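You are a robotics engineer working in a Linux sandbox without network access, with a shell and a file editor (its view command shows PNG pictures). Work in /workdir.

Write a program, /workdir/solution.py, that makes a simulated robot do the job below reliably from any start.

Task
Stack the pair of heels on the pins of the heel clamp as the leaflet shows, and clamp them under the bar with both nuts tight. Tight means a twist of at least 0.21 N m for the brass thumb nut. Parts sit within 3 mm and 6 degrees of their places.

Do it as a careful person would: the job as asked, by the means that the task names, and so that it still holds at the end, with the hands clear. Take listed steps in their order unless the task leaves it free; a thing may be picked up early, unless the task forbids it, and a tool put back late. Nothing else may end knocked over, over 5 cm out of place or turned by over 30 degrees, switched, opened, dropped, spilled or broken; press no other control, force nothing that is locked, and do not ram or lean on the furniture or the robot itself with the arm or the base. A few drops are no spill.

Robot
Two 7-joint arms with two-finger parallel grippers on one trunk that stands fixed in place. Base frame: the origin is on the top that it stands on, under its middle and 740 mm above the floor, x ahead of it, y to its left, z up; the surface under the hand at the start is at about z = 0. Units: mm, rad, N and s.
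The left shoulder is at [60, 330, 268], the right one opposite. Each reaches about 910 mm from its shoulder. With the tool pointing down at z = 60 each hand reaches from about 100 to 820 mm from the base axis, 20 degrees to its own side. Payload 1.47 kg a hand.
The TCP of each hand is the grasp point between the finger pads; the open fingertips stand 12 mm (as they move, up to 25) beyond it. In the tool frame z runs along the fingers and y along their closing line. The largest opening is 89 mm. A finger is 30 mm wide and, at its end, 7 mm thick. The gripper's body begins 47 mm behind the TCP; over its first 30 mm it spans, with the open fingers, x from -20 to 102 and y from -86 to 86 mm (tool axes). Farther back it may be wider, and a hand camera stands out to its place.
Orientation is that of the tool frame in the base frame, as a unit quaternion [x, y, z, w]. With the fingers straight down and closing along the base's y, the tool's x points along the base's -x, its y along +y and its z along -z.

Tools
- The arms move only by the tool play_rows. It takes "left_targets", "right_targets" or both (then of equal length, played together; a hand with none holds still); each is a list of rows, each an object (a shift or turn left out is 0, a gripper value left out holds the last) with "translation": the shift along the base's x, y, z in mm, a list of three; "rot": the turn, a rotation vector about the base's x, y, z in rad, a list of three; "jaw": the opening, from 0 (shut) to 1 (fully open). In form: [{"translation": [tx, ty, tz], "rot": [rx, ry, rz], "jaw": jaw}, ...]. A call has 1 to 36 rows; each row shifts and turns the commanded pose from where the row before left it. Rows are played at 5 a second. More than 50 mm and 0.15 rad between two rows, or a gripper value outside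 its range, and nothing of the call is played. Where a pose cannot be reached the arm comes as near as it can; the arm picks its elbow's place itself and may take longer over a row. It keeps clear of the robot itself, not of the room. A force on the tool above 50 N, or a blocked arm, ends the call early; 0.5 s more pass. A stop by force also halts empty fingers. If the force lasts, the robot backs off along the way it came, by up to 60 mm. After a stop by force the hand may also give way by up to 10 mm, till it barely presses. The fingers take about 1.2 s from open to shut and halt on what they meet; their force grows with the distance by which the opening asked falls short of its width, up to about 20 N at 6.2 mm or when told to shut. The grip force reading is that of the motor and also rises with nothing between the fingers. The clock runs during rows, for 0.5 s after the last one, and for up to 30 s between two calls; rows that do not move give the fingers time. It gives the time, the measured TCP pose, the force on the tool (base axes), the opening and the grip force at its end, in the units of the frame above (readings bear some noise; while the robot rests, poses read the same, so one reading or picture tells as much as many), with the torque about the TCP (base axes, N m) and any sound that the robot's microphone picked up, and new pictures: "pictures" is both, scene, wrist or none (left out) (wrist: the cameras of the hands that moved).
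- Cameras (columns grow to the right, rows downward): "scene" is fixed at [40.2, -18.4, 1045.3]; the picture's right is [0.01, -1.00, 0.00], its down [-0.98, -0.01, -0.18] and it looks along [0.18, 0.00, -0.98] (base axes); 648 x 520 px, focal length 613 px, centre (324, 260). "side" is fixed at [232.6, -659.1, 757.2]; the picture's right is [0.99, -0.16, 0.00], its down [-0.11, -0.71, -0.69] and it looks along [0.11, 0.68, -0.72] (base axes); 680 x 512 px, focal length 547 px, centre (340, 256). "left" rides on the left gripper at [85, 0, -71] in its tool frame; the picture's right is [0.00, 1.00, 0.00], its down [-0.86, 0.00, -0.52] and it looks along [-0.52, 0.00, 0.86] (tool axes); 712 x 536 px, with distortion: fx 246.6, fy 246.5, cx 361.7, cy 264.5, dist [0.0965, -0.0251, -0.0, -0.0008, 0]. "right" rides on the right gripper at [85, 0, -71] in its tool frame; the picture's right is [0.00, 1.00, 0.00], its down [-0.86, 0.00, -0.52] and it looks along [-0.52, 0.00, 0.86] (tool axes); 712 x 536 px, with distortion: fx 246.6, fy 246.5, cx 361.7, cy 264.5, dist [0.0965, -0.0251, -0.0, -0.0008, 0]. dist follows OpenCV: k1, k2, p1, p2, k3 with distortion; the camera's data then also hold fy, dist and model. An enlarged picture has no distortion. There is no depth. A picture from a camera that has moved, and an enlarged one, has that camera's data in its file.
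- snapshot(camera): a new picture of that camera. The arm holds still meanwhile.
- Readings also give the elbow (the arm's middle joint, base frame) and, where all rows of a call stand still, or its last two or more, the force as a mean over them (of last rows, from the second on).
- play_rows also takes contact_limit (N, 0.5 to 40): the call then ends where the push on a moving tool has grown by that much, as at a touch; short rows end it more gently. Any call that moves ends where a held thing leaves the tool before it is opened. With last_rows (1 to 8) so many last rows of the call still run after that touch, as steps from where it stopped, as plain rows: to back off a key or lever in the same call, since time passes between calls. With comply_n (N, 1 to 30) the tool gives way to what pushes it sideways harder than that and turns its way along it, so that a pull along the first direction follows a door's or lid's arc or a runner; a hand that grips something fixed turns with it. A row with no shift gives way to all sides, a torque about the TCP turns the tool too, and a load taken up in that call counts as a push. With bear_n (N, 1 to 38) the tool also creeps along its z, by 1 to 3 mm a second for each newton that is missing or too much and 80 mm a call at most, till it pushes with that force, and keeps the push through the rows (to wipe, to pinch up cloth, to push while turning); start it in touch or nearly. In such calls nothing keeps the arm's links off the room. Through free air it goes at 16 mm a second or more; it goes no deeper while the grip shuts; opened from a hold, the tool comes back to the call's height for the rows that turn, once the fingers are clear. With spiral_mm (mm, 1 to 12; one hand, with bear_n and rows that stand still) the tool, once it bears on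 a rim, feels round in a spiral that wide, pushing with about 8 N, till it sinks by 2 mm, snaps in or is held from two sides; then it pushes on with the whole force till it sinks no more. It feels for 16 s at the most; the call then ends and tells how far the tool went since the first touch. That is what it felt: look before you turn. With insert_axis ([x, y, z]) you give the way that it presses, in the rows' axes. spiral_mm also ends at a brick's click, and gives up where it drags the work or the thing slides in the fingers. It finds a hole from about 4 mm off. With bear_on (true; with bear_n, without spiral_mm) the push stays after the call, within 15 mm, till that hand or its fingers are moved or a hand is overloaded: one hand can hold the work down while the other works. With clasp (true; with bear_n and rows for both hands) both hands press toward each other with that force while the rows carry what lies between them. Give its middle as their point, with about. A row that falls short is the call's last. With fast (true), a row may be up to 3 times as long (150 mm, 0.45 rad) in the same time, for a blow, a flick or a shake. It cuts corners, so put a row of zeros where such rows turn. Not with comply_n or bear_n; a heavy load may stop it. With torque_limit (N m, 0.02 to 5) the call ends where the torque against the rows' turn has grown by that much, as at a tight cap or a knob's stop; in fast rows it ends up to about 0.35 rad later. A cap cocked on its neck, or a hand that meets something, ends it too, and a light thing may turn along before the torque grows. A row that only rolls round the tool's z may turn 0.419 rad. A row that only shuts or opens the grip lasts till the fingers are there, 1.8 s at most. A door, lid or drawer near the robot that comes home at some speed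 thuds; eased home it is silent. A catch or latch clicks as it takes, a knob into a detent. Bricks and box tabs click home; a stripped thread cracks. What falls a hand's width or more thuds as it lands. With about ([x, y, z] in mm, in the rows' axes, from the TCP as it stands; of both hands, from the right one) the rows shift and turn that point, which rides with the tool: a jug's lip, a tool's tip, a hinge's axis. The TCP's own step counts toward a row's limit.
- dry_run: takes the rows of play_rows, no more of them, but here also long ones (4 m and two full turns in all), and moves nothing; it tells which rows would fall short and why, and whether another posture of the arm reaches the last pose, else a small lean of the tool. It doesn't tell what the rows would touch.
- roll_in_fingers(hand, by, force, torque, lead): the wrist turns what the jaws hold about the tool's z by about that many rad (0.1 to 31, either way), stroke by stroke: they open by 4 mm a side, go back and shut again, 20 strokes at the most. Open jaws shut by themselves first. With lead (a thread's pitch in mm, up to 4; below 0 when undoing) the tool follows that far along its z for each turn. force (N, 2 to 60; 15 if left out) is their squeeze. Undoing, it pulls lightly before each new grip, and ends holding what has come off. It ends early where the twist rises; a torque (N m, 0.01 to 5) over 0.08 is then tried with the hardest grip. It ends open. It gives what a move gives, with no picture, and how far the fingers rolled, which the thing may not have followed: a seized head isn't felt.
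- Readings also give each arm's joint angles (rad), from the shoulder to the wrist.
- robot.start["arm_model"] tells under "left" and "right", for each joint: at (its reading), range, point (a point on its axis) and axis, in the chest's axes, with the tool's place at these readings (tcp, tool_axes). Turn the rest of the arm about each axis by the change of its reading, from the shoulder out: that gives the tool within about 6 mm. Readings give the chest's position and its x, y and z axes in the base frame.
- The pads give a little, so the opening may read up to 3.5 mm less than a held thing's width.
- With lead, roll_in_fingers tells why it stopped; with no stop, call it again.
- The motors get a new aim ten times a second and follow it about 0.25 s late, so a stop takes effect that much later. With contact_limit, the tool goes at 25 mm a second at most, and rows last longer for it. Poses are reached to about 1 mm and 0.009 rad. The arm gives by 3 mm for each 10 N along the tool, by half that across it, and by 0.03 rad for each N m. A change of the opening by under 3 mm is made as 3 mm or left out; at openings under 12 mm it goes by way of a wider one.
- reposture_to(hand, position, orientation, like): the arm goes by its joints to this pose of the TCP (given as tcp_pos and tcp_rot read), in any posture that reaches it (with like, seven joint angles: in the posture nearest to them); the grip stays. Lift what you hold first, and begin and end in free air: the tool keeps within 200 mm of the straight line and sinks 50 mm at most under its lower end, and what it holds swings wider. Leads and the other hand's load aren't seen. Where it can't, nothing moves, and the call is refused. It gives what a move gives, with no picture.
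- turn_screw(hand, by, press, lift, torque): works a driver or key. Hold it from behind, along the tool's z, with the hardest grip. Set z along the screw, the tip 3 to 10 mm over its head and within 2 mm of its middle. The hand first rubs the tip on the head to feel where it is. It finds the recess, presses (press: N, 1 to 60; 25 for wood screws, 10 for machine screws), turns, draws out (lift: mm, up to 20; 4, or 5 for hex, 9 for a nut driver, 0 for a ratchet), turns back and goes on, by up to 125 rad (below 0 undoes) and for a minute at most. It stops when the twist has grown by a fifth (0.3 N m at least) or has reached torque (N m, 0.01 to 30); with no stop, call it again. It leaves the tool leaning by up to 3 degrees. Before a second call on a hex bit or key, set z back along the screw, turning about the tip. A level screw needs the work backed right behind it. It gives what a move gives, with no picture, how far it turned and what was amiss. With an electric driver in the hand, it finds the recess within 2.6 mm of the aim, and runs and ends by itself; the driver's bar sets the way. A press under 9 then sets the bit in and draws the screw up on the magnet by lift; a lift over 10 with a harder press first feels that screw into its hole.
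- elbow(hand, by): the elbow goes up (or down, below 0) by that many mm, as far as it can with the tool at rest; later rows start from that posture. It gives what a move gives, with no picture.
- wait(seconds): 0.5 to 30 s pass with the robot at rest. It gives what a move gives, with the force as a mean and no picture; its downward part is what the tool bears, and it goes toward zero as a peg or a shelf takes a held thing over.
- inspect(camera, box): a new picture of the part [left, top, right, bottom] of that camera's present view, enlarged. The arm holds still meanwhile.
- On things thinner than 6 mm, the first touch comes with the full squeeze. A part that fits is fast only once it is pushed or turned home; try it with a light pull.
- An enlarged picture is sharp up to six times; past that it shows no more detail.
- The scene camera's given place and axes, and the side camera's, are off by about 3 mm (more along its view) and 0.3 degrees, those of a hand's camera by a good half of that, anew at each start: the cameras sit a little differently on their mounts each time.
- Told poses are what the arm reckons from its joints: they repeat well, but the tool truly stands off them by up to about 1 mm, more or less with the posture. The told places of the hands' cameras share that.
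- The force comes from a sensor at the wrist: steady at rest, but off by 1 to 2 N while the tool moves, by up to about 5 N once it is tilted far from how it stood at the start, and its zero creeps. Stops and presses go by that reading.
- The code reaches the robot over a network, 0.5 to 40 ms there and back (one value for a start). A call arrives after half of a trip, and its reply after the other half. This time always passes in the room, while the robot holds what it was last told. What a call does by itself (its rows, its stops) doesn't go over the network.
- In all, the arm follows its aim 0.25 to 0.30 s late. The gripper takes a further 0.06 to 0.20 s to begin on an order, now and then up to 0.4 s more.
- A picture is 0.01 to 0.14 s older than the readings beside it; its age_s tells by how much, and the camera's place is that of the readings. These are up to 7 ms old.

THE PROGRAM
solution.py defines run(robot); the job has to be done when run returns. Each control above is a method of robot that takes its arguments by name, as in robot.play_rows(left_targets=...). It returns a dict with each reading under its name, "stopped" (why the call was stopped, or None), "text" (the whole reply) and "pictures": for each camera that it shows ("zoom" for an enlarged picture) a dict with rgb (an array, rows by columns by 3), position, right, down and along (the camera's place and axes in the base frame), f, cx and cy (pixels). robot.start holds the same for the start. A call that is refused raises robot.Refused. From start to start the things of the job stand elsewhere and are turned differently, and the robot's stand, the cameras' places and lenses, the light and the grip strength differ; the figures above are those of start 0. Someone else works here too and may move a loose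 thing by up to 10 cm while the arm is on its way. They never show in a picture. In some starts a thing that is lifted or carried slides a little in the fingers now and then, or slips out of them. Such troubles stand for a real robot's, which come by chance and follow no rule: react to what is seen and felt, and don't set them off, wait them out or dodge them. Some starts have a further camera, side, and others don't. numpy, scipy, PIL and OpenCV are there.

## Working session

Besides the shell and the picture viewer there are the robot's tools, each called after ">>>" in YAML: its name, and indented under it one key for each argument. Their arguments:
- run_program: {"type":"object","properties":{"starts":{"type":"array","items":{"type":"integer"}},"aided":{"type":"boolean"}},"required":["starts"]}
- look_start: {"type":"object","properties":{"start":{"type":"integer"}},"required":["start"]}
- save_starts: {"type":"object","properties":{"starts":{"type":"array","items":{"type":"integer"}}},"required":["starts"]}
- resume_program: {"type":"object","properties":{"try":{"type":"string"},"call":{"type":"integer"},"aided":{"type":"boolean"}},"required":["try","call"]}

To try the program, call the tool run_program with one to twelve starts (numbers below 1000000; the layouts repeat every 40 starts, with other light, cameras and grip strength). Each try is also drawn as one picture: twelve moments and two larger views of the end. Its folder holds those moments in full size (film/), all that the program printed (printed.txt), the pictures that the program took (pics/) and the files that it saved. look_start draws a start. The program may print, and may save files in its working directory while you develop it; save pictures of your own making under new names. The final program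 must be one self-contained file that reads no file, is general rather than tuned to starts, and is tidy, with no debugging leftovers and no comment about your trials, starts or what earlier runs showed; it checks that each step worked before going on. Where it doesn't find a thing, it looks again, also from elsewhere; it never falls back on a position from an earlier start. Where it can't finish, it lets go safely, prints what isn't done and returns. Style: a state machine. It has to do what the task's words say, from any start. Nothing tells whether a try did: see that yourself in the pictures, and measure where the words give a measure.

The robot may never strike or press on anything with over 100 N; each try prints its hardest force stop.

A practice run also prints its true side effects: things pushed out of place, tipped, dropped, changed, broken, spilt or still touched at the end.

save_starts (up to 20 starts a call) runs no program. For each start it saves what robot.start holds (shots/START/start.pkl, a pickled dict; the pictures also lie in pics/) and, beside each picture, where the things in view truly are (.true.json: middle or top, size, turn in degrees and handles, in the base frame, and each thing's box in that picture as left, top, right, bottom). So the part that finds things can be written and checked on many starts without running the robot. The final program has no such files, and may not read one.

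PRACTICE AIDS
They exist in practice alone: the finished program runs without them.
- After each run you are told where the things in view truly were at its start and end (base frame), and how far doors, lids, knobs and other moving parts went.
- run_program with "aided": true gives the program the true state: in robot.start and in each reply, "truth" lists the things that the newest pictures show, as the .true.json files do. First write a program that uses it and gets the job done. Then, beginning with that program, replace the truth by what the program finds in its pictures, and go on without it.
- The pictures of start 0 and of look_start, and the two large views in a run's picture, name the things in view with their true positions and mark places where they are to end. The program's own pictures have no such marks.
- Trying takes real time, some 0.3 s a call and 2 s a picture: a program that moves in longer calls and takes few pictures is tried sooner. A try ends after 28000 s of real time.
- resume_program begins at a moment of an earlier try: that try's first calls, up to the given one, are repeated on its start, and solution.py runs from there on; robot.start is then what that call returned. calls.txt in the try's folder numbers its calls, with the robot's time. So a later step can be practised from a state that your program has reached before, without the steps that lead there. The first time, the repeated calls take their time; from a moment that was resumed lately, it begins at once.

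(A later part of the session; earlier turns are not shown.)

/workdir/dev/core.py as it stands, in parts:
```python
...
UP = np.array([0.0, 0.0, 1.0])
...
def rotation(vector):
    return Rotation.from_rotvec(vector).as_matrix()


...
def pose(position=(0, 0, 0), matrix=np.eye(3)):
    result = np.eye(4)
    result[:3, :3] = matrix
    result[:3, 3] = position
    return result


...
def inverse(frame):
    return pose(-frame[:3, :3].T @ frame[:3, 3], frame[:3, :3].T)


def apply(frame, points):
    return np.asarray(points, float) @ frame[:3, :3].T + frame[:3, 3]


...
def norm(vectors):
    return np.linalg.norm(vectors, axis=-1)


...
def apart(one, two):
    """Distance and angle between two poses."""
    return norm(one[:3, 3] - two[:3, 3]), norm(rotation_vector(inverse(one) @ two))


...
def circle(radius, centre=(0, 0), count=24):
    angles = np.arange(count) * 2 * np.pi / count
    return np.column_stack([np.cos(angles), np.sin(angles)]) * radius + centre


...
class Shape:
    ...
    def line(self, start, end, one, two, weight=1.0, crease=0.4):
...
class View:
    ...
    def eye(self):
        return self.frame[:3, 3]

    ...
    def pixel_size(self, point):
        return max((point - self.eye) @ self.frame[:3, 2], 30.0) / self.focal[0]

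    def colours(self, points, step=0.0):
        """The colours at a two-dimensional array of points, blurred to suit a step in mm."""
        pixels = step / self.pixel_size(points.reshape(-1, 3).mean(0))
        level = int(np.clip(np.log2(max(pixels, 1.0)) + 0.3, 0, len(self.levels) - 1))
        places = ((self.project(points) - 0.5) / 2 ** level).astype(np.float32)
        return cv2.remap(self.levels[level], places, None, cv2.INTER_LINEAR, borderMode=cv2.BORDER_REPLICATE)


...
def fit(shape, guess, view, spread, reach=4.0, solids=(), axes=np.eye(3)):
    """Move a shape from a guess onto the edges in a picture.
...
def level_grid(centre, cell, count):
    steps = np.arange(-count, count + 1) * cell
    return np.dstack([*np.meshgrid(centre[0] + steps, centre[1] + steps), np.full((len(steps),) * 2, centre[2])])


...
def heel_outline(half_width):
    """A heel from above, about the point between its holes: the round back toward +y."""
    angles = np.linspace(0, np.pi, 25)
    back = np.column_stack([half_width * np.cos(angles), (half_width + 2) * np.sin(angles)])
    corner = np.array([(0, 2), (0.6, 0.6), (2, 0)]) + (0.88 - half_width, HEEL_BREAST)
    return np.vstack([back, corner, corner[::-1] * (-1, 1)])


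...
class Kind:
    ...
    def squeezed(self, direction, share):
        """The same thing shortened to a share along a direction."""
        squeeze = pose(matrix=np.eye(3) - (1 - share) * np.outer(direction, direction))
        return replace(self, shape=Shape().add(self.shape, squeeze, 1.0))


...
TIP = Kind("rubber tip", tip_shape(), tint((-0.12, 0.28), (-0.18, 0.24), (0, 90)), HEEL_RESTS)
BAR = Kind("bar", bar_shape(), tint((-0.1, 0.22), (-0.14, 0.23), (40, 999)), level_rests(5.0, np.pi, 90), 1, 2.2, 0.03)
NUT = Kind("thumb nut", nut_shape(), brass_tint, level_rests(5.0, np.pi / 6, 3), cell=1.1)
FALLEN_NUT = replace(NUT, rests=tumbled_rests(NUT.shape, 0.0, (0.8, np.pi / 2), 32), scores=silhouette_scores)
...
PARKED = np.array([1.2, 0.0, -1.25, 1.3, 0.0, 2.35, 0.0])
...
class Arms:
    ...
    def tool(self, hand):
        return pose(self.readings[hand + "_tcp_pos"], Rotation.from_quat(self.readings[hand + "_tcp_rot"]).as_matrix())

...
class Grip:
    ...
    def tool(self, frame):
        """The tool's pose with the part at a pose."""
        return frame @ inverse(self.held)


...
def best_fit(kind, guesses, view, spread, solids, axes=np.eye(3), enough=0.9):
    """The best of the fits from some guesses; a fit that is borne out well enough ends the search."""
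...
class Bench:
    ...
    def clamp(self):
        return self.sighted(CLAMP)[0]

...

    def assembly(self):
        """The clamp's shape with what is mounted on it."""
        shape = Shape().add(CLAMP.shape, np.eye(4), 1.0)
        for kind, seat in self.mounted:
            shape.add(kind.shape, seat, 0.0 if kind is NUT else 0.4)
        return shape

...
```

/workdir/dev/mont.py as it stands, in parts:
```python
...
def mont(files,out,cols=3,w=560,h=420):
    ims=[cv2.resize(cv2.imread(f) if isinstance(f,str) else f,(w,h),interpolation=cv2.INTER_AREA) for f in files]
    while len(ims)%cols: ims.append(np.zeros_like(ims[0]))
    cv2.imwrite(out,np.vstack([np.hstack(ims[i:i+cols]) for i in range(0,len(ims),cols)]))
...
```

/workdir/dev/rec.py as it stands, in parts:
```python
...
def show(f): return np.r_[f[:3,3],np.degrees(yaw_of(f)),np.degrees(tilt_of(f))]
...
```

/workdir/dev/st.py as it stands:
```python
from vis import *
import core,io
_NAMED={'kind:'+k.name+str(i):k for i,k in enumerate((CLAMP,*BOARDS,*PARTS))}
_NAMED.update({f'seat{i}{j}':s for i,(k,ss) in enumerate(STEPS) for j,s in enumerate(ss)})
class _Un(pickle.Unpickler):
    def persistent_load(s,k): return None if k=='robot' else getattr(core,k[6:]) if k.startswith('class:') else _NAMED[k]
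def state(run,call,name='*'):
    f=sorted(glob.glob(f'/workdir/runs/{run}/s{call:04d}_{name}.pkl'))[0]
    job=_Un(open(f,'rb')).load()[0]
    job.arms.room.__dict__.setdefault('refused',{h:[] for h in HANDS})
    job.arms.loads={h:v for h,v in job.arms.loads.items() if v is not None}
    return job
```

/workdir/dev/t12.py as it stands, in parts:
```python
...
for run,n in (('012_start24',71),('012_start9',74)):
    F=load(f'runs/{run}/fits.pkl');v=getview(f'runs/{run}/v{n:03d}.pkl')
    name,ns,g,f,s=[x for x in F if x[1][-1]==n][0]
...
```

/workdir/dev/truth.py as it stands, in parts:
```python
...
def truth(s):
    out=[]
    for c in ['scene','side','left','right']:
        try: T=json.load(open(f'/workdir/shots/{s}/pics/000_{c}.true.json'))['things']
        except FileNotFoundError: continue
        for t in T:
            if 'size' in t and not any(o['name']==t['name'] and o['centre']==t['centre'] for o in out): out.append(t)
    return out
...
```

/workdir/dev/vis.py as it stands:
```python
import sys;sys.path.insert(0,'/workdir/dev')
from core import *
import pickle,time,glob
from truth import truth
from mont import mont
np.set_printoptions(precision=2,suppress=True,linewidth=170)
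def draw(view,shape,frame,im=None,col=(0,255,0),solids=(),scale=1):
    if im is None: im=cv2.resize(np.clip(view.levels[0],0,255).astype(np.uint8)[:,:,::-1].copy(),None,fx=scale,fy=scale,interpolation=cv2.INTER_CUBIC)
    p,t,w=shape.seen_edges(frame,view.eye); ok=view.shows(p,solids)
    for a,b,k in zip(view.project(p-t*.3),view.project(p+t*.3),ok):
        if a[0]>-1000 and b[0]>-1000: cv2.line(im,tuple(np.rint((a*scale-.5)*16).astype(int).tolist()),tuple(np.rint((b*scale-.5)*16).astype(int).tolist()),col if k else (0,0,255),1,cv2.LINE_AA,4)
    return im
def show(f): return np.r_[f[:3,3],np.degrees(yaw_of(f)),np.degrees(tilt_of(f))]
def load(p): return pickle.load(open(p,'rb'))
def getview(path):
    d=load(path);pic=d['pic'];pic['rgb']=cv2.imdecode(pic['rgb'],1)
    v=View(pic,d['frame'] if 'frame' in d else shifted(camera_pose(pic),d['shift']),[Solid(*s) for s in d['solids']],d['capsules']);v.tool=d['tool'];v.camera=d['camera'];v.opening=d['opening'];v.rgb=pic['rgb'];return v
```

View /workdir/view/a.png

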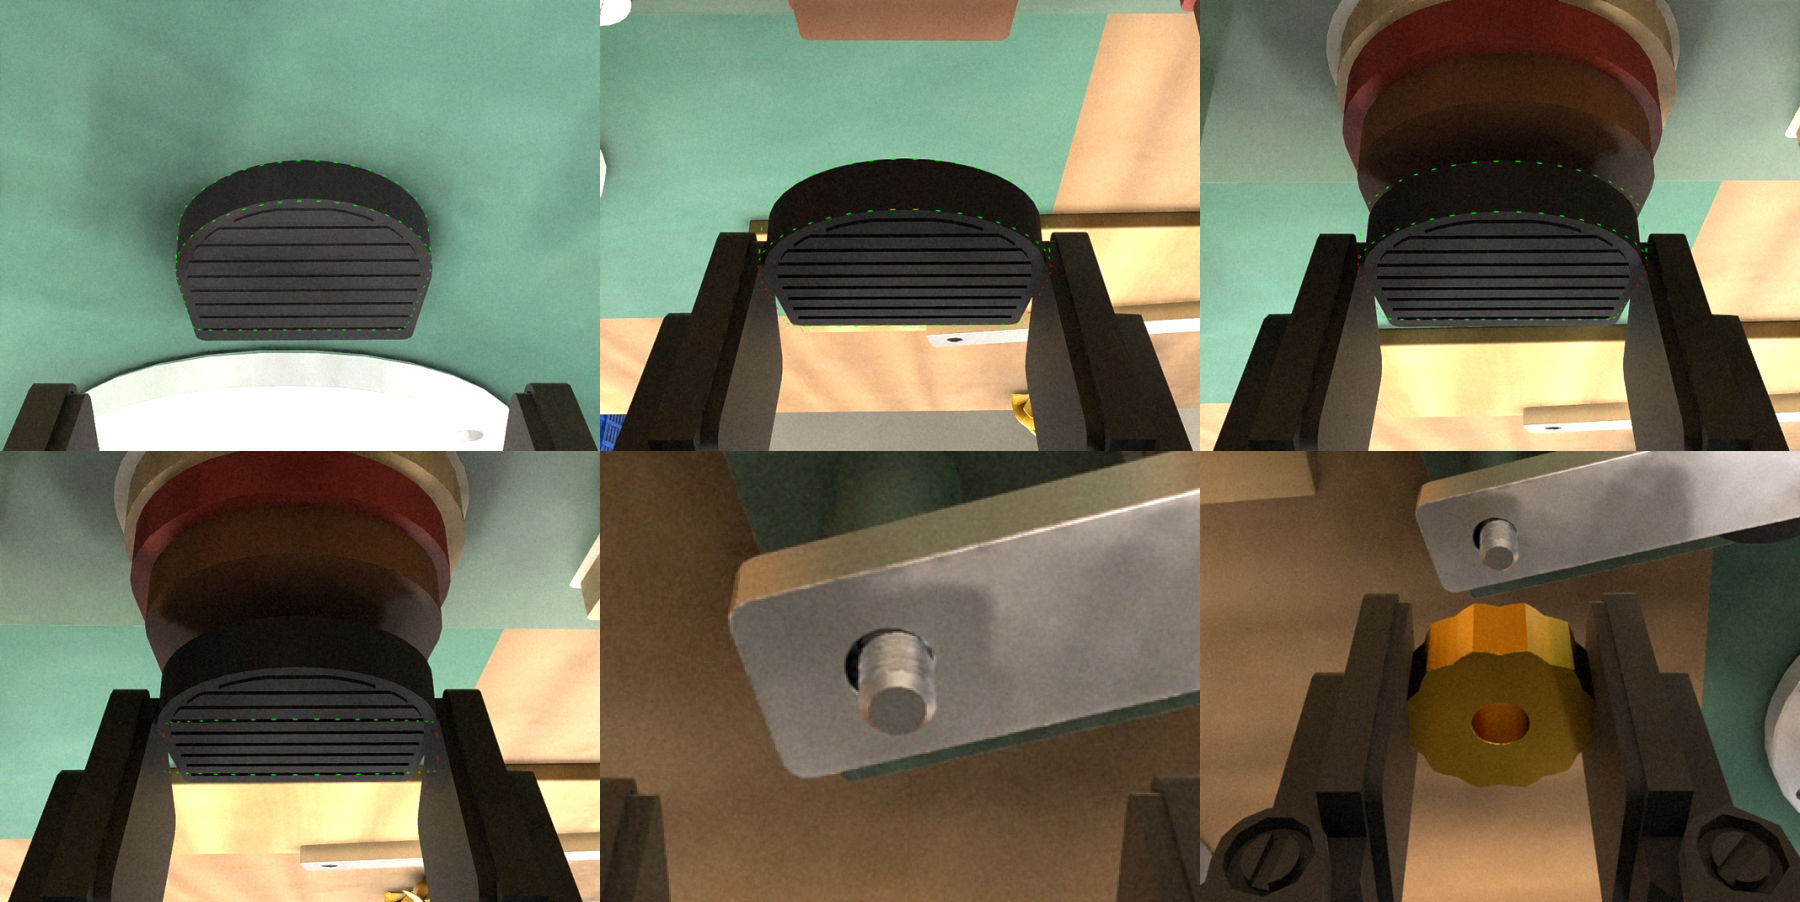

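```bash
cd /workdir/dev; python3 - <<'EOF'
from st import *
print([ (t['name'],t['centre'],t['yaw']) for t in truth(164) if 'clamp' in t['name']])
F=load('/workdir/runs/027_start179/fits.pkl');ims=[]
for n in (80,74):
    v=getview(f'/workdir/runs/027_start179/v{n:03d}.pkl')
    f=[x for x in F if x[1][-1]==n and x[0]=='rubber tip'][-1][3]
    g=level_grid((0,0,7.3),0.1,300)[::-1]
    im=v.colours(apply(f,g));im=cv2.convertScaleAbs(im[:,:,::-1],alpha=2.5)
    for k in range(-25,26,5):
        cv2.line(im,(0,300-10*k),(15,300-10*k),(0,255,255));cv2.line(im,(300+10*k,0),(300+10*k,15),(0,255,255))
    o=heel_outline(22.0);cv2.polylines(im,[np.rint(300+o*(10,-10)).astype(np.int32)],True,(0,255,0))
    ims.append(im)
    prof=v.colours(apply(f,g))[:,250:350].mean((1,2));y=g[:,0,1]
    print([round(y[i],1) for i in range(8,590) if prof[i]==prof[i-8:i+9].min()])
v=getview('/workdir/runs/027_start164/v118.pkl')
job=state('027_start164',334,'insert');c=job.bench.clamp.frame
g=level_grid((105,0,69),0.04,300)[::-1];im=v.colours(apply(c,g));im=cv2.convertScaleAbs(im[:,:,::-1],alpha=1.3)
for r in (2.5,4): cv2.circle(im,(300,300),int(r*25),(0,255,0))
ims.append(im);print(apply(c,(105,0,69)),v.eye)
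mont(ims,'/workdir/view/a.png',3,601,601)
EOF
```

```text
[('heel clamp', [197.0, -286.0, 32.0], 100.0), ('clamp bar', [321.0, -587.0, 13.0], -177.0), ('clamp parts board', [293.0, -530.0, 4.0], -90.0)]
[np.float64(27.7), np.float64(26.3), np.float64(24.8), np.float64(21.1), np.float64(16.2), np.float64(14.5), np.float64(11.1), np.float64(6.1), np.float64(1.1), np.float64(-0.6), np.float64(-3.9), np.float64(-6.7), np.float64(-8.9), np.float64(-10.9), np.float64(-13.9), np.float64(-19.1), np.float64(-21.3), np.float64(-23.2), np.float64(-28.0)]
[np.float64(21.7), np.float64(18.2), np.float64(15.5), np.float64(13.2), np.float64(11.8), np.float64(8.2), np.float64(6.8), np.float64(5.3), np.float64(3.2), np.float64(1.7), np.float64(-1.7), np.float64(-2.8), np.float64(-5.2), np.float64(-6.9), np.float64(-8.4), np.float64(-10.3), np.float64(-11.8), np.float64(-13.4), np.float64(-16.8), np.float64(-18.4), np.float64(-19.6), np.float64(-21.8), np.float64(-23.7)]
[ 179.31 -181.39   69.11] [ 262.88 -188.93  187.58]
```

View /workdir/view/a.png

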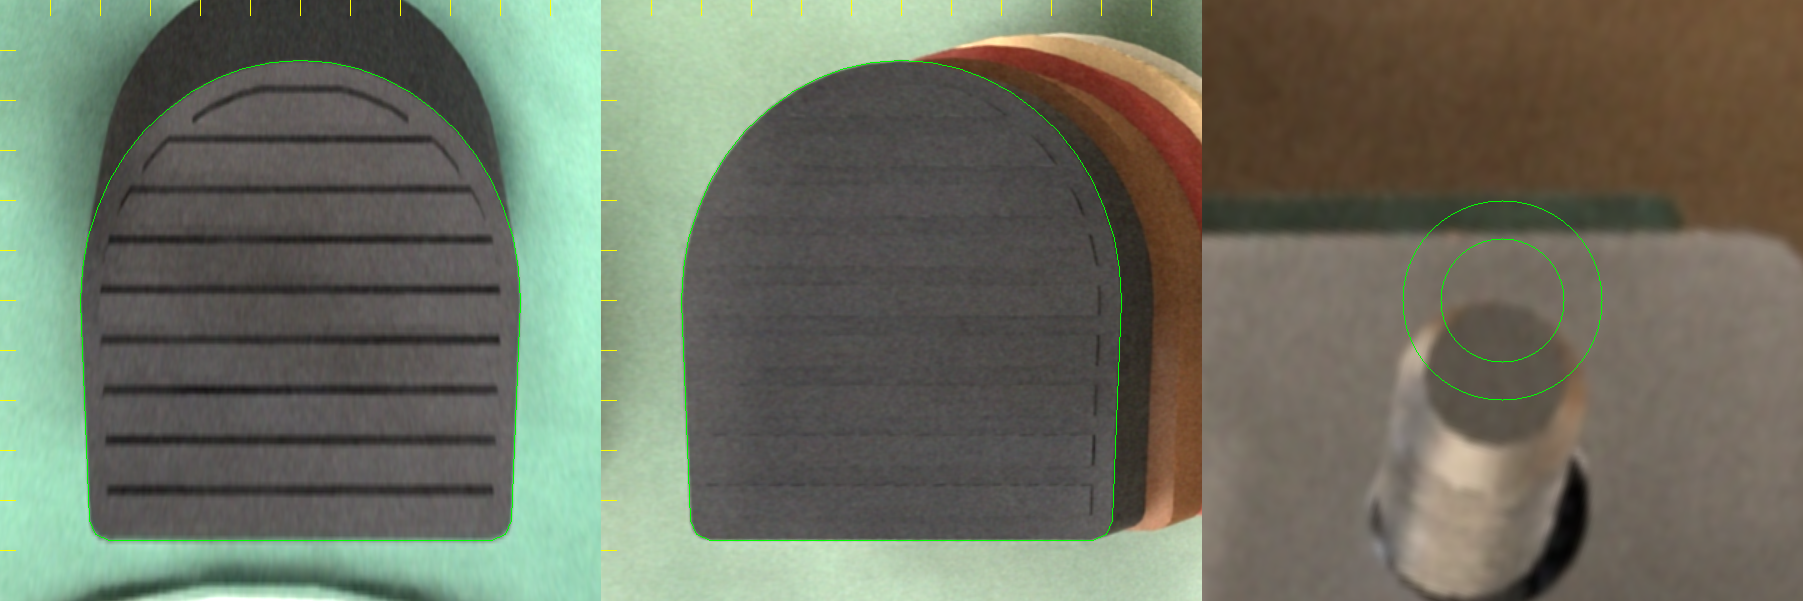

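```bash
cd /workdir/dev; python3 - <<'EOF'
from st import *
print({(tuple(t['size']),t['centre'][2]) for s in range(40) for t in truth(s) if t['name']=='heel clamp'})
ims=[]
for run in sorted(glob.glob('/workdir/runs/027_*')):
    r=run.split('/')[-1];F=load(run+'/fits.pkl')
    nuts=[x for x in F if x[0]=='thumb nut' and x[3][2,3]>90]
    for x in nuts[:1]+nuts[-1:]:
        n=x[1][-1];v=getview(f'{run}/v{n:03d}.pkl')
        c=[y for y in F if y[0]=='assembly' and y[1][-1]==n+1][0][3]
        side=np.sign(apply(inverse(c),x[3][:3,3])[0]);p=apply(c,(105*side,0,69))
        h=np.arctan2(*(v.eye-p)[1::-1]);fr=pose(p,rotation(UP*(h+np.pi/2)))
        g=level_grid((0,-3,0),0.08,150)[::-1];im=v.colours(apply(fr,g));im=cv2.convertScaleAbs(im[:,:,::-1],alpha=1.2)
        for rr in (2.9,): cv2.circle(im,(150,150-37),int(rr/0.08),(0,255,0))
        e=v.eye-p
        cv2.putText(im,f'{r[-3:]} {norm(e[:2])/e[2]:.2f}',(5,20),0,.6,(255,255,0),2);ims.append(im)
mont(ims,'/workdir/view/a.png',6,300,300)
EOF
```

```text
{((250.0, 90.0, 65.0), 32.0)}
```

View /workdir/view/a.png

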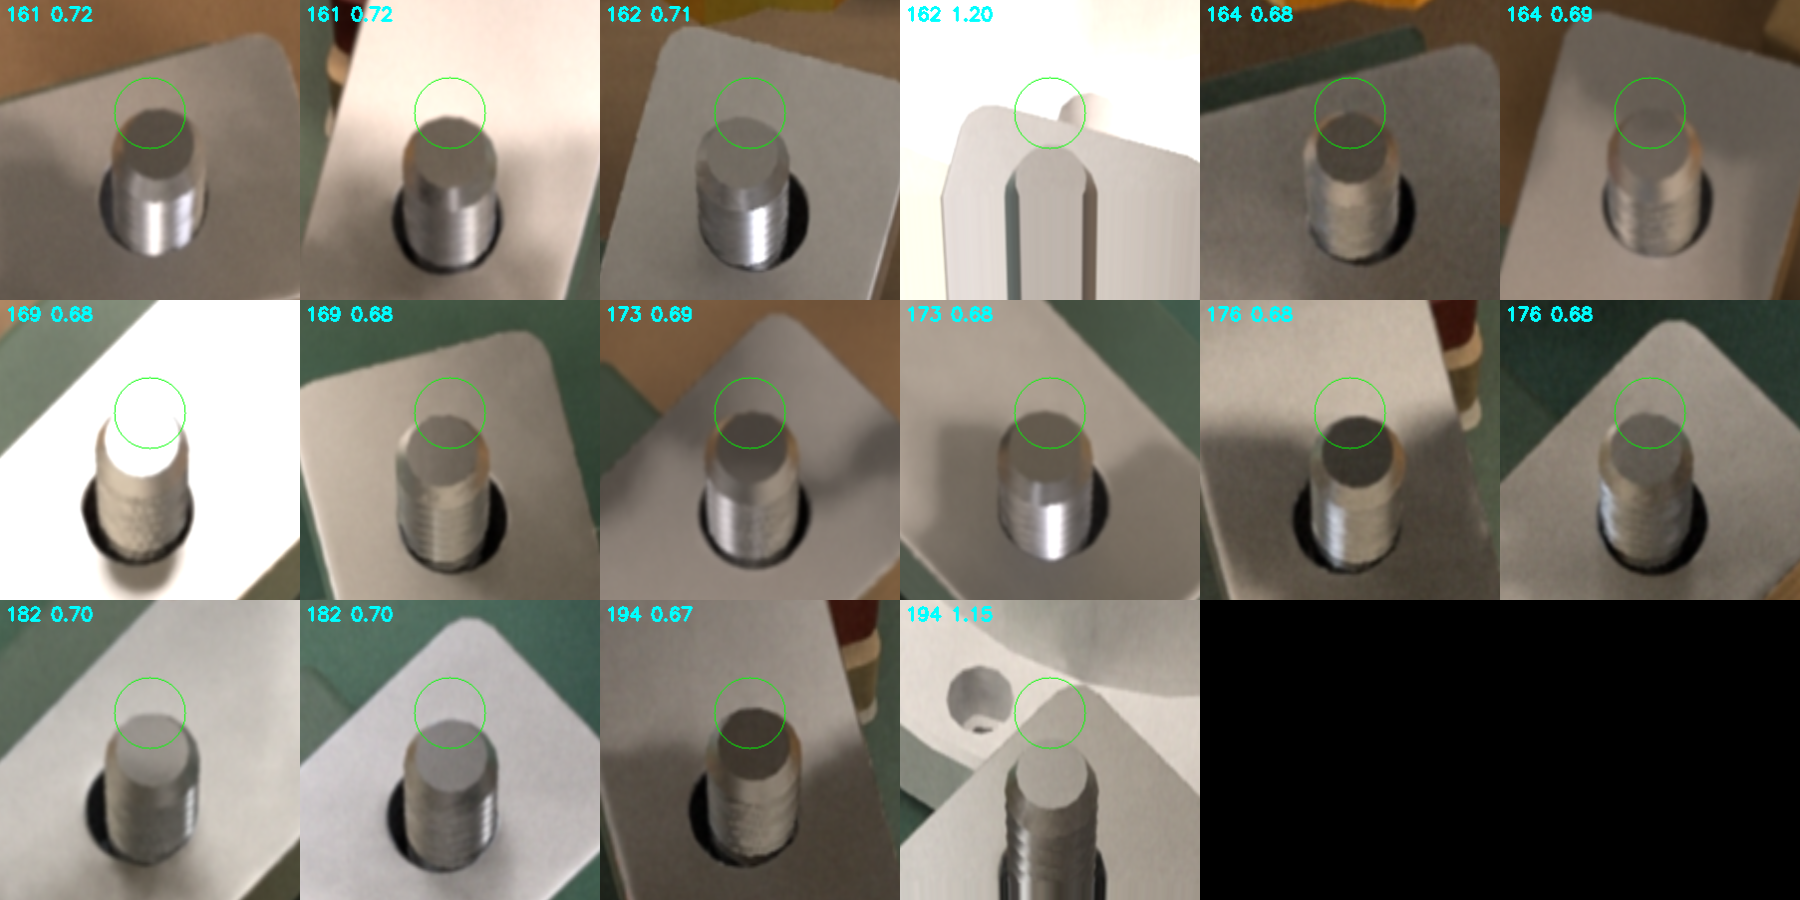

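```bash
cd /workdir
cd dev && cat > t41.py <<'EOF'
from st import *
import copy
def closed(view,width,point):
    size=int(width/view.pixel_size(point))|1
    v=copy.copy(view);im=cv2.morphologyEx(view.levels[0],cv2.MORPH_CLOSE,cv2.getStructuringElement(cv2.MORPH_ELLIPSE,(size,size)))
    v.levels=[im]
    for _ in range(4): v.levels.append(cv2.pyrDown(v.levels[-1]))
    return v
import sys
for run in sorted(glob.glob('/workdir/runs/027_*')):
    r=run.split('/')[-1];F=load(run+'/fits.pkl')
    for name,ns,g,f,s in F:
        if name!='rubber tip' or s<0.5: continue
        v=getview(f'{run}/v{ns[-1]:03d}.pkl')
        inhand=v.tool is not None and v.opening<50 and norm(v.tool[:3,3]-g[:3,3])<40
        if inhand:
            held=inverse(v.tool)@g;w=48 if abs(held[1,1])>0.7 else 44
            K=TIP.squeezed(held[1,:3],v.opening/w);sp=(5,0.7,4,0.05,0.15,0.05);ax=v.tool[:3,:3]
        else: K=TIP;sp=(6,6,6,.15,.15,.15);ax=np.eye(3)
        a=best_fit(K,[g],v,sp,(),ax);b=best_fit(K,[g],closed(v,1.5,g[:3,3]),sp,(),ax)
        d=apart(a.frame,b.frame)
        if a.support<0.8 or b.support<0.8 or d[0]>0.6 or d[1]>0.015:
            print(r[-3:],ns[-1],'hand' if inhand else 'free',f'{a.support:.2f} {b.support:.2f}',show(a.frame),show(b.frame)-show(a.frame),f'from guess {np.degrees(apart(a.frame,g)[1]):.1f} {np.degrees(apart(b.frame,g)[1]):.1f}')
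EOF
python3 t41.py
```

```text
161 10 free 0.93 0.88 [ 195.06 -362.46    8.35  137.73    0.23] [ 0.77 -0.41  1.2   0.46  0.4 ] from guess 0.8 0.2
161 73 hand 0.80 0.72 [ 238.29 -166.96   46.92  162.21    0.45] [-0.17  0.   -0.17  0.04  0.08] from guess 0.1 0.2
162 80 free 0.94 0.67 [  68.12 -576.28    0.36  175.75    0.16] [-1.65  0.53  2.26 -2.6   2.76] from guess 0.1 3.9
162 83 hand 0.84 0.77 [ 243.6  -342.1    46.2   -11.63    0.04] [-0.03  0.01 -0.01 -0.09 -0.01] from guess 0.0 0.1
164 84 free 0.76 0.73 [ 189.75 -241.04   38.48   99.19    0.66] [ 0.09  0.01  0.17  0.04 -0.31] from guess 1.2 0.9
164 89 hand 0.82 0.73 [ 205.64 -328.09   47.43   99.31    0.68] [ 0.08 -0.05  0.11 -0.09  0.2 ] from guess 0.1 0.2
164 91 free 0.61 0.57 [ 208.11 -327.48   41.19   99.9     8.52] [ 0.05  0.    0.06 -0.01  0.15] from guess 9.2 9.3
164 96 free 0.59 0.52 [ 211.19 -332.31   51.88   98.05    5.86] [-0.73  0.79 -1.81 -0.3   0.81] from guess 1.5 0.7
164 101 hand 0.85 0.77 [ 204.67 -329.73   46.8   100.05    0.61] [-0.02 -0.02 -0.01 -0.02 -0.  ] from guess 0.1 0.1
169 77 free 0.85 0.53 [ 338.55 -312.46   38.09   -3.09    0.11] [ 1.25  0.12  0.36 -1.35  8.14] from guess 0.4 8.6
169 82 hand 0.83 0.79 [ 251.01 -308.83   46.16   -2.52    0.23] [-0.03 -0.    0.   -0.01  0.03] from guess 0.1 0.1
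169 84 free 0.84 0.80 [ 250.71 -309.13   38.11   -2.53    0.07] [ 0.04 -0.    0.02  0.01  0.04] from guess 0.2 0.2
171 10 free 0.57 0.57 [ 156.72 -398.58    7.11   47.98   10.95] [ 0.17 -0.12  0.25 -0.1   0.08] from guess 6.3 6.4
171 70 hand 0.82 0.74 [ 289.65 -177.79   47.41   -6.26    0.09] [-0.44  0.16 -0.51 -0.41  0.48] from guess 0.2 0.5
173 80 hand 0.50 0.43 [ 237.81 -486.56   97.06  117.85    6.36] [ 1.13 -1.51  1.93 -2.48 -1.89] from guess 6.8 4.6
173 87 hand 0.82 0.78 [ 205.89 -339.07   46.77   67.67    0.09] [ 0.04 -0.    0.04 -0.    0.06] from guess 0.1 0.1
176 10 free 0.96 0.95 [  46.98 -446.98    0.94   41.18    0.27] [ 0.58 -0.14  0.59 -0.03 -0.09] from guess 1.3 1.2
176 76 hand 0.80 0.73 [ 264.57 -216.55   47.68  177.65    0.33] [-0.03 -0.04 -0.01  0.06 -0.02] from guess 0.2 0.2
176 78 free 0.83 0.75 [ 265.15 -216.57   38.4   178.56    0.41] [ 0.11 -0.02  0.14  0.02 -0.07] from guess 0.6 0.6
179 72 hand 0.86 0.78 [ 330.99 -210.73   45.87   -2.55    0.18] [-0.01  0.01  0.01 -0.05  0.05] from guess 0.0 0.1
179 76 free 0.58 0.95 [  95.22 -429.4    -0.48 -159.79    3.58] [-0.24  0.33  0.9   1.61 -3.25] from guess 3.6 0.0
179 79 free 0.52 0.94 [  96.02 -432.61    1.03 -159.67    6.25] [-1.01  2.96 -0.78  1.5  -5.91] from guess 6.3 0.3
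179 83 hand 0.71 0.74 [ 242.   -206.98   45.78   -4.1     1.56] [ 0.12  0.23  0.79  1.68 -1.39] from guess 2.3 0.1
179 85 hand 0.58 0.71 [ 243.13 -207.58   45.61   -1.05    2.08] [ 0.04  1.61  2.26  0.21 -0.58] from guess 2.5 2.4
182 77 hand 0.79 0.72 [226.    39.15  46.65  55.08   0.04] [0.08 0.2  0.25 0.1  0.33] from guess 0.1 0.3
182 84 hand 0.83 0.75 [176.16 -32.33  47.21  55.22   0.5 ] [ 0.06 -0.    0.06  0.    0.08] from guess 0.1 0.2
185 10 free 0.54 0.53 [ 162.02 -410.96   10.91    4.56    6.53] [ 0.02 -0.02  0.05  0.08  0.01] from guess 1.8 1.8
185 72 hand 0.85 0.80 [ 285.75 -234.75   47.64  -40.37    0.28] [-0.05  0.03 -0.04  0.06  0.03] from guess 0.0 0.1
194 79 hand 0.78 0.70 [ 313.84 -327.56   47.44  164.88    0.2 ] [-0.09  0.03  0.15  0.12  0.16] from guess 0.1 0.4
194 84 hand 0.63 0.83 [ 227.62 -309.89   98.74  166.23    9.36] [-0.42 -0.79 -2.17  0.07 -8.34] from guess 9.4 1.6
194 86 hand 0.88 0.76 [ 229.96 -304.22   47.52  164.94    0.24] [ 0.02 -0.05  0.1  -0.07  0.1 ] from guess 0.1 0.2
194 88 free 0.47 0.52 [ 229.72 -305.8    38.91  165.2     6.8 ] [ 0.2   1.16 -1.76 -0.63  1.66] from guess 7.0 8.7
194 89 free 0.60 0.57 [ 229.92 -302.68   33.48  165.06   16.83] [-0.02 -0.08  0.16 -0.04  0.11] from guess 8.4 8.5
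```

```bash
cd /workdir/dev; python3 - <<'EOF'
from st import *
ims=[]
for s,n in ((164,91),(164,96),(194,88),(194,89),(169,77),(162,80),(173,80),(194,84)):
    F=load(f'/workdir/runs/027_start{s}/fits.pkl')
    v=getview(f'/workdir/runs/027_start{s}/v{n:03d}.pkl');im=v.rgb[:,:,::-1].copy()
    im=cv2.convertScaleAbs(im,alpha=1.8)
    x=[x for x in F if x[1][-1]==n and x[0]=='rubber tip'][-1];print(s,n,show(x[3]),x[4])
    draw(v,TIP.shape,x[3],im);ims.append(im[60:460,90:622])
mont(ims,'/workdir/view/a.png',4,460,346)
EOF
```

```text
164 91 [ 208.11 -327.48   41.19   99.9     8.52] 0.6124999603994308
164 96 [ 205.84 -327.13   39.96   99.42    0.52] 0.9457157575887606
194 88 [ 229.96 -304.58   37.04  164.59    8.48] 0.71907757751149
194 89 [ 229.4  -304.74   38.17  165.13    0.24] 0.8958720045017312
169 77 [ 338.46 -312.46   38.     -3.07    0.14] 0.892571082158031
162 80 [  68.12 -576.28    0.36  175.75    0.16] 0.9442722104249145
173 80 [ 236.09 -482.84   95.64  115.46    0.53] 0.8449790154367763
194 84 [ 227.22 -310.62   96.49  166.34    0.97] 0.8986155015913986
```

View /workdir/view/a.png

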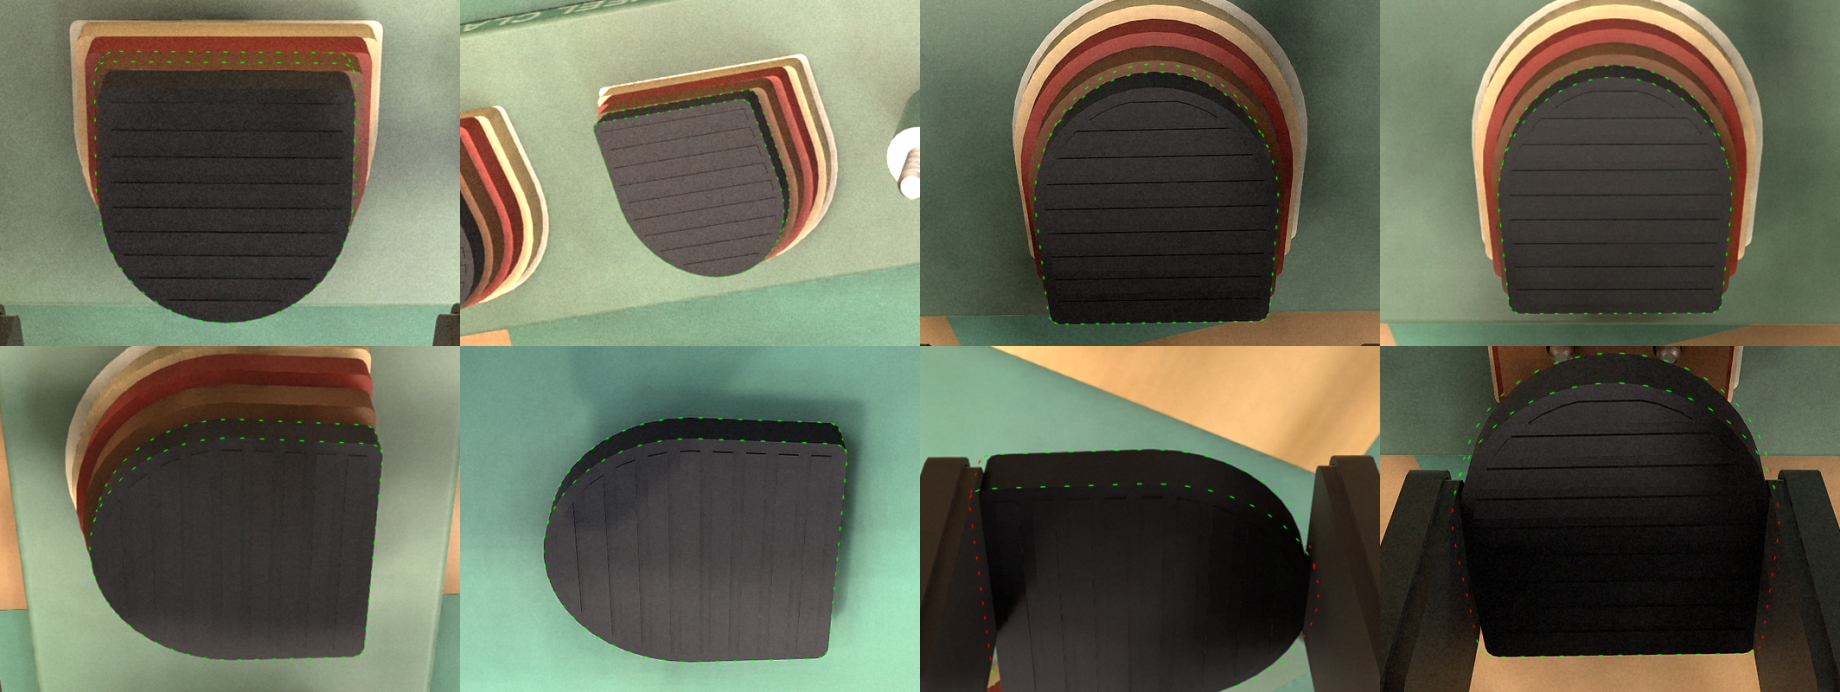

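```bash
cd /workdir/dev; cat > t42.py <<'EOF'
from st import *
for run in sorted(glob.glob('/workdir/runs/027_*')+glob.glob('/workdir/runs/023_*')):
    r=run.split('/')[-1];F=load(run+'/fits.pkl')
    for name,ns,g,f,s in F:
        if name!='rubber tip' or s<0.5: continue
        v=getview(f'{run}/v{ns[-1]:03d}.pkl')
        inhand=v.tool is not None and v.opening<50 and norm(v.tool[:3,3]-g[:3,3])<40
        if inhand:
            held=inverse(v.tool)@g;w=48 if abs(held[1,1])>0.7 else 44
            K=TIP.squeezed(held[1,:3],v.opening/w);sp=(5,0.7,4,0.05,0.15,0.05);ax=v.tool[:3,:3]
        else: K=TIP;sp=(6,6,6,.15,.15,.15);ax=np.eye(3)
        if s>0.82: continue
        out=[]
        for reach in (2.5,1.5):
            b=fit(K.shape,g,v,sp,reach,(),ax);b=fit(K.shape,b.frame,v,sp,1.5,(),ax)
            out.append(f'{b.support:.2f} {show(b.frame)-show(f)}')
        print(r[2:3],r[-3:],ns[-1],'hand' if inhand else 'free',f'{s:.2f}',show(f),*out)
EOF
python3 t42.py
```

```text
3 120 83 hand 0.81 [209.45  49.87  47.29  76.17   0.43] 0.81 [-0.    0.01  0.01  0.02  0.02] 0.81 [-0.    0.01  0.01  0.01  0.01]
3 120 87 hand 0.80 [209.88  49.65  47.02  75.74   0.56] 0.80 [-0. -0. -0.  0.  0.] 0.80 [-0.  0.  0.  0.  0.]
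3 120 91 hand 0.78 [209.88  50.11  46.48  76.18   0.57] 0.77 [ 0.   -0.04 -0.04  0.    0.04] 0.78 [-0.   -0.01 -0.01  0.01  0.  ]
3 120 95 hand 0.79 [210.55  49.63  46.31  76.39   0.43] 0.79 [-0. -0. -0.  0.  0.] 0.79 [-0. -0. -0.  0.  0.]
3 120 99 hand 0.79 [209.93  49.56  46.36  76.1    0.59] 0.77 [-0.02 -0.04 -0.05  0.07  0.07] 0.77 [-0.02 -0.04 -0.05  0.08  0.07]
3 120 103 hand 0.77 [210.19  50.68  46.87  76.19   0.78] 0.76 [-0. -0. -0. -0. -0.] 0.76 [ 0. -0. -0.  0. -0.]
3 121 74 hand 0.80 [ 238.12 -167.77   45.98  162.28    0.21] 0.80 [ 0.  0.  0.  0. -0.] 0.80 [-0.    0.   -0.    0.01  0.  ]
3 121 78 hand 0.79 [ 237.77 -167.14   46.15  162.77    0.29] 0.79 [-0. -0. -0.  0. -0.] 0.79 [ 0. -0.  0. -0.  0.]
3 122 86 hand 0.80 [ 242.74 -343.71   44.94  -11.44    0.34] 0.80 [ 0.01 -0.    0.01  0.01 -0.  ] 0.80 [-0.01 -0.   -0.01  0.   -0.  ]
3 130 75 hand 0.77 [ 304.34 -236.43   47.35  140.72    0.25] 0.77 [-0.  0. -0. -0.  0.] 0.76 [ 0.01 -0.    0.01  0.01 -0.01]
3 130 82 hand 0.82 [ 235.83 -180.49   47.63  140.59    0.31] 0.82 [ 0.   -0.   -0.   -0.01  0.  ] 0.82 [ 0.01 -0.01 -0.01 -0.02  0.  ]
3 134 78 hand 0.80 [ 246.91 -190.61   46.84 -174.44    0.04] 0.80 [-0.02 -0.01 -0.02  0.05 -0.01] 0.80 [-0.02 -0.01 -0.02  0.06 -0.01]
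3 134 85 hand 0.80 [ 159.79 -200.01   46.69 -173.71    0.21] 0.80 [ 0. -0.  0. -0.  0.] 0.80 [ 0. -0.  0.  0.  0.]
3 134 89 hand 0.81 [ 159.3  -200.72   46.7  -173.9     0.24] 0.81 [-0.    0.   -0.   -0.01  0.  ] 0.81 [-0.01 -0.   -0.    0.01 -0.  ]
3 134 93 hand 0.76 [ 158.75 -200.17   46.1  -174.07    0.26] 0.76 [-0. -0. -0.  0.  0.] 0.76 [-0.  0. -0.  0.  0.]
3 136 75 hand 0.82 [ 265.08 -215.95   47.08  177.94    0.09] 0.82 [-0.  0. -0. -0. -0.] 0.82 [ 0.  0.  0. -0. -0.]
3 136 82 hand 0.82 [ 176.98 -213.56   47.06  178.26    0.52] 0.82 [ 0.   -0.    0.    0.01 -0.  ] 0.82 [ 0.   -0.    0.    0.01 -0.  ]
3 136 84 free 0.81 [ 176.55 -213.88   38.01  178.32    0.15] 0.83 [ 0.09 -0.01  0.09  0.02  0.  ] 0.83 [ 0.09 -0.01  0.08  0.02  0.  ]
3 137 77 hand 0.80 [244.97 -25.29  46.29 -56.89   0.26] 0.80 [-0.  0. -0. -0. -0.] 0.80 [-0.  0. -0. -0. -0.]
3 154 77 hand 0.80 [ 229.29 -304.04   94.74  165.39    0.54] 0.82 [-0.06  0.04  0.07  0.05  0.05] 0.82 [-0.06  0.03  0.07  0.05  0.04]
3 154 79 hand 0.79 [ 229.54 -305.49   47.77  164.32    0.36] 0.78 [-0.01  0.    0.01  0.04 -0.01] 0.79 [-0.    0.    0.    0.01 -0.  ]
3 156 77 hand 0.79 [ 263.26 -200.02   46.28  158.42    1.06] 0.90 [-0.31  0.26  0.52 -0.54 -0.44] 0.90 [-0.31  0.26  0.52 -0.55 -0.45]
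7 161 73 hand 0.80 [ 238.3  -166.97   46.92  162.23    0.44] 0.81 [-0.    0.02 -0.01  0.02  0.02] 0.81 [-0.01  0.02 -0.02  0.02  0.02]
7 161 82 free 0.81 [ 154.82 -140.02   37.9   162.66    0.07] 0.83 [ 0.07 -0.03  0.04  0.02  0.1 ] 0.83 [ 0.08 -0.03  0.05  0.02  0.1 ]
7 164 89 hand 0.82 [ 205.64 -328.09   47.43   99.31    0.68] 0.81 [-0.02 -0.01 -0.02 -0.02 -0.  ] 0.81 [-0.01 -0.01 -0.02 -0.01  0.  ]
7 164 91 free 0.61 [ 208.11 -327.48   41.19   99.9     8.52] 0.85 [-3.27 -0.56 -2.73 -0.55 -7.85] 0.85 [-3.27 -0.55 -2.73 -0.55 -7.85]
7 176 76 hand 0.80 [ 264.57 -216.55   47.68  177.65    0.33] 0.80 [ 0.    0.    0.   -0.02  0.  ] 0.80 [-0.  0. -0.  0.  0.]
7 179 76 free 0.61 [  95.1  -428.99   -0.77 -160.18    3.41] 0.62 [-0.08  0.29 -0.2   0.01 -0.11] 0.96 [-0.16  0.02  1.13  2.01 -3.12]
7 179 83 hand 0.71 [ 242.   -206.98   45.78   -4.1     1.56] 0.69 [-0.02 -0.31 -0.22 -0.99  0.14] 0.81 [ 0.11  0.16  0.75  1.77 -1.36]
7 179 85 hand 0.68 [ 243.53 -213.54   50.6    -2.6    18.49] 0.67 [ -0.48   6.83  -3.86  -1.69 -18.14] 0.67 [ -0.48   6.83  -3.86  -1.68 -18.14]
7 182 77 hand 0.79 [226.    39.15  46.65  55.08   0.04] 0.78 [ 0.    0.    0.01 -0.    0.  ] 0.79 [ 0.  0.  0. -0.  0.]
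7 194 79 hand 0.78 [ 313.84 -327.56   47.44  164.88    0.2 ] 0.78 [ 0.02 -0.   -0.02 -0.01  0.01] 0.78 [ 0.01  0.   -0.01 -0.01  0.01]
7 194 88 free 0.72 [ 229.96 -304.58   37.04  164.59    8.48] 0.86 [-0.01 -0.14  1.82  0.15 -8.43] 0.86 [-0.01 -0.14  1.82  0.15 -8.43]
```

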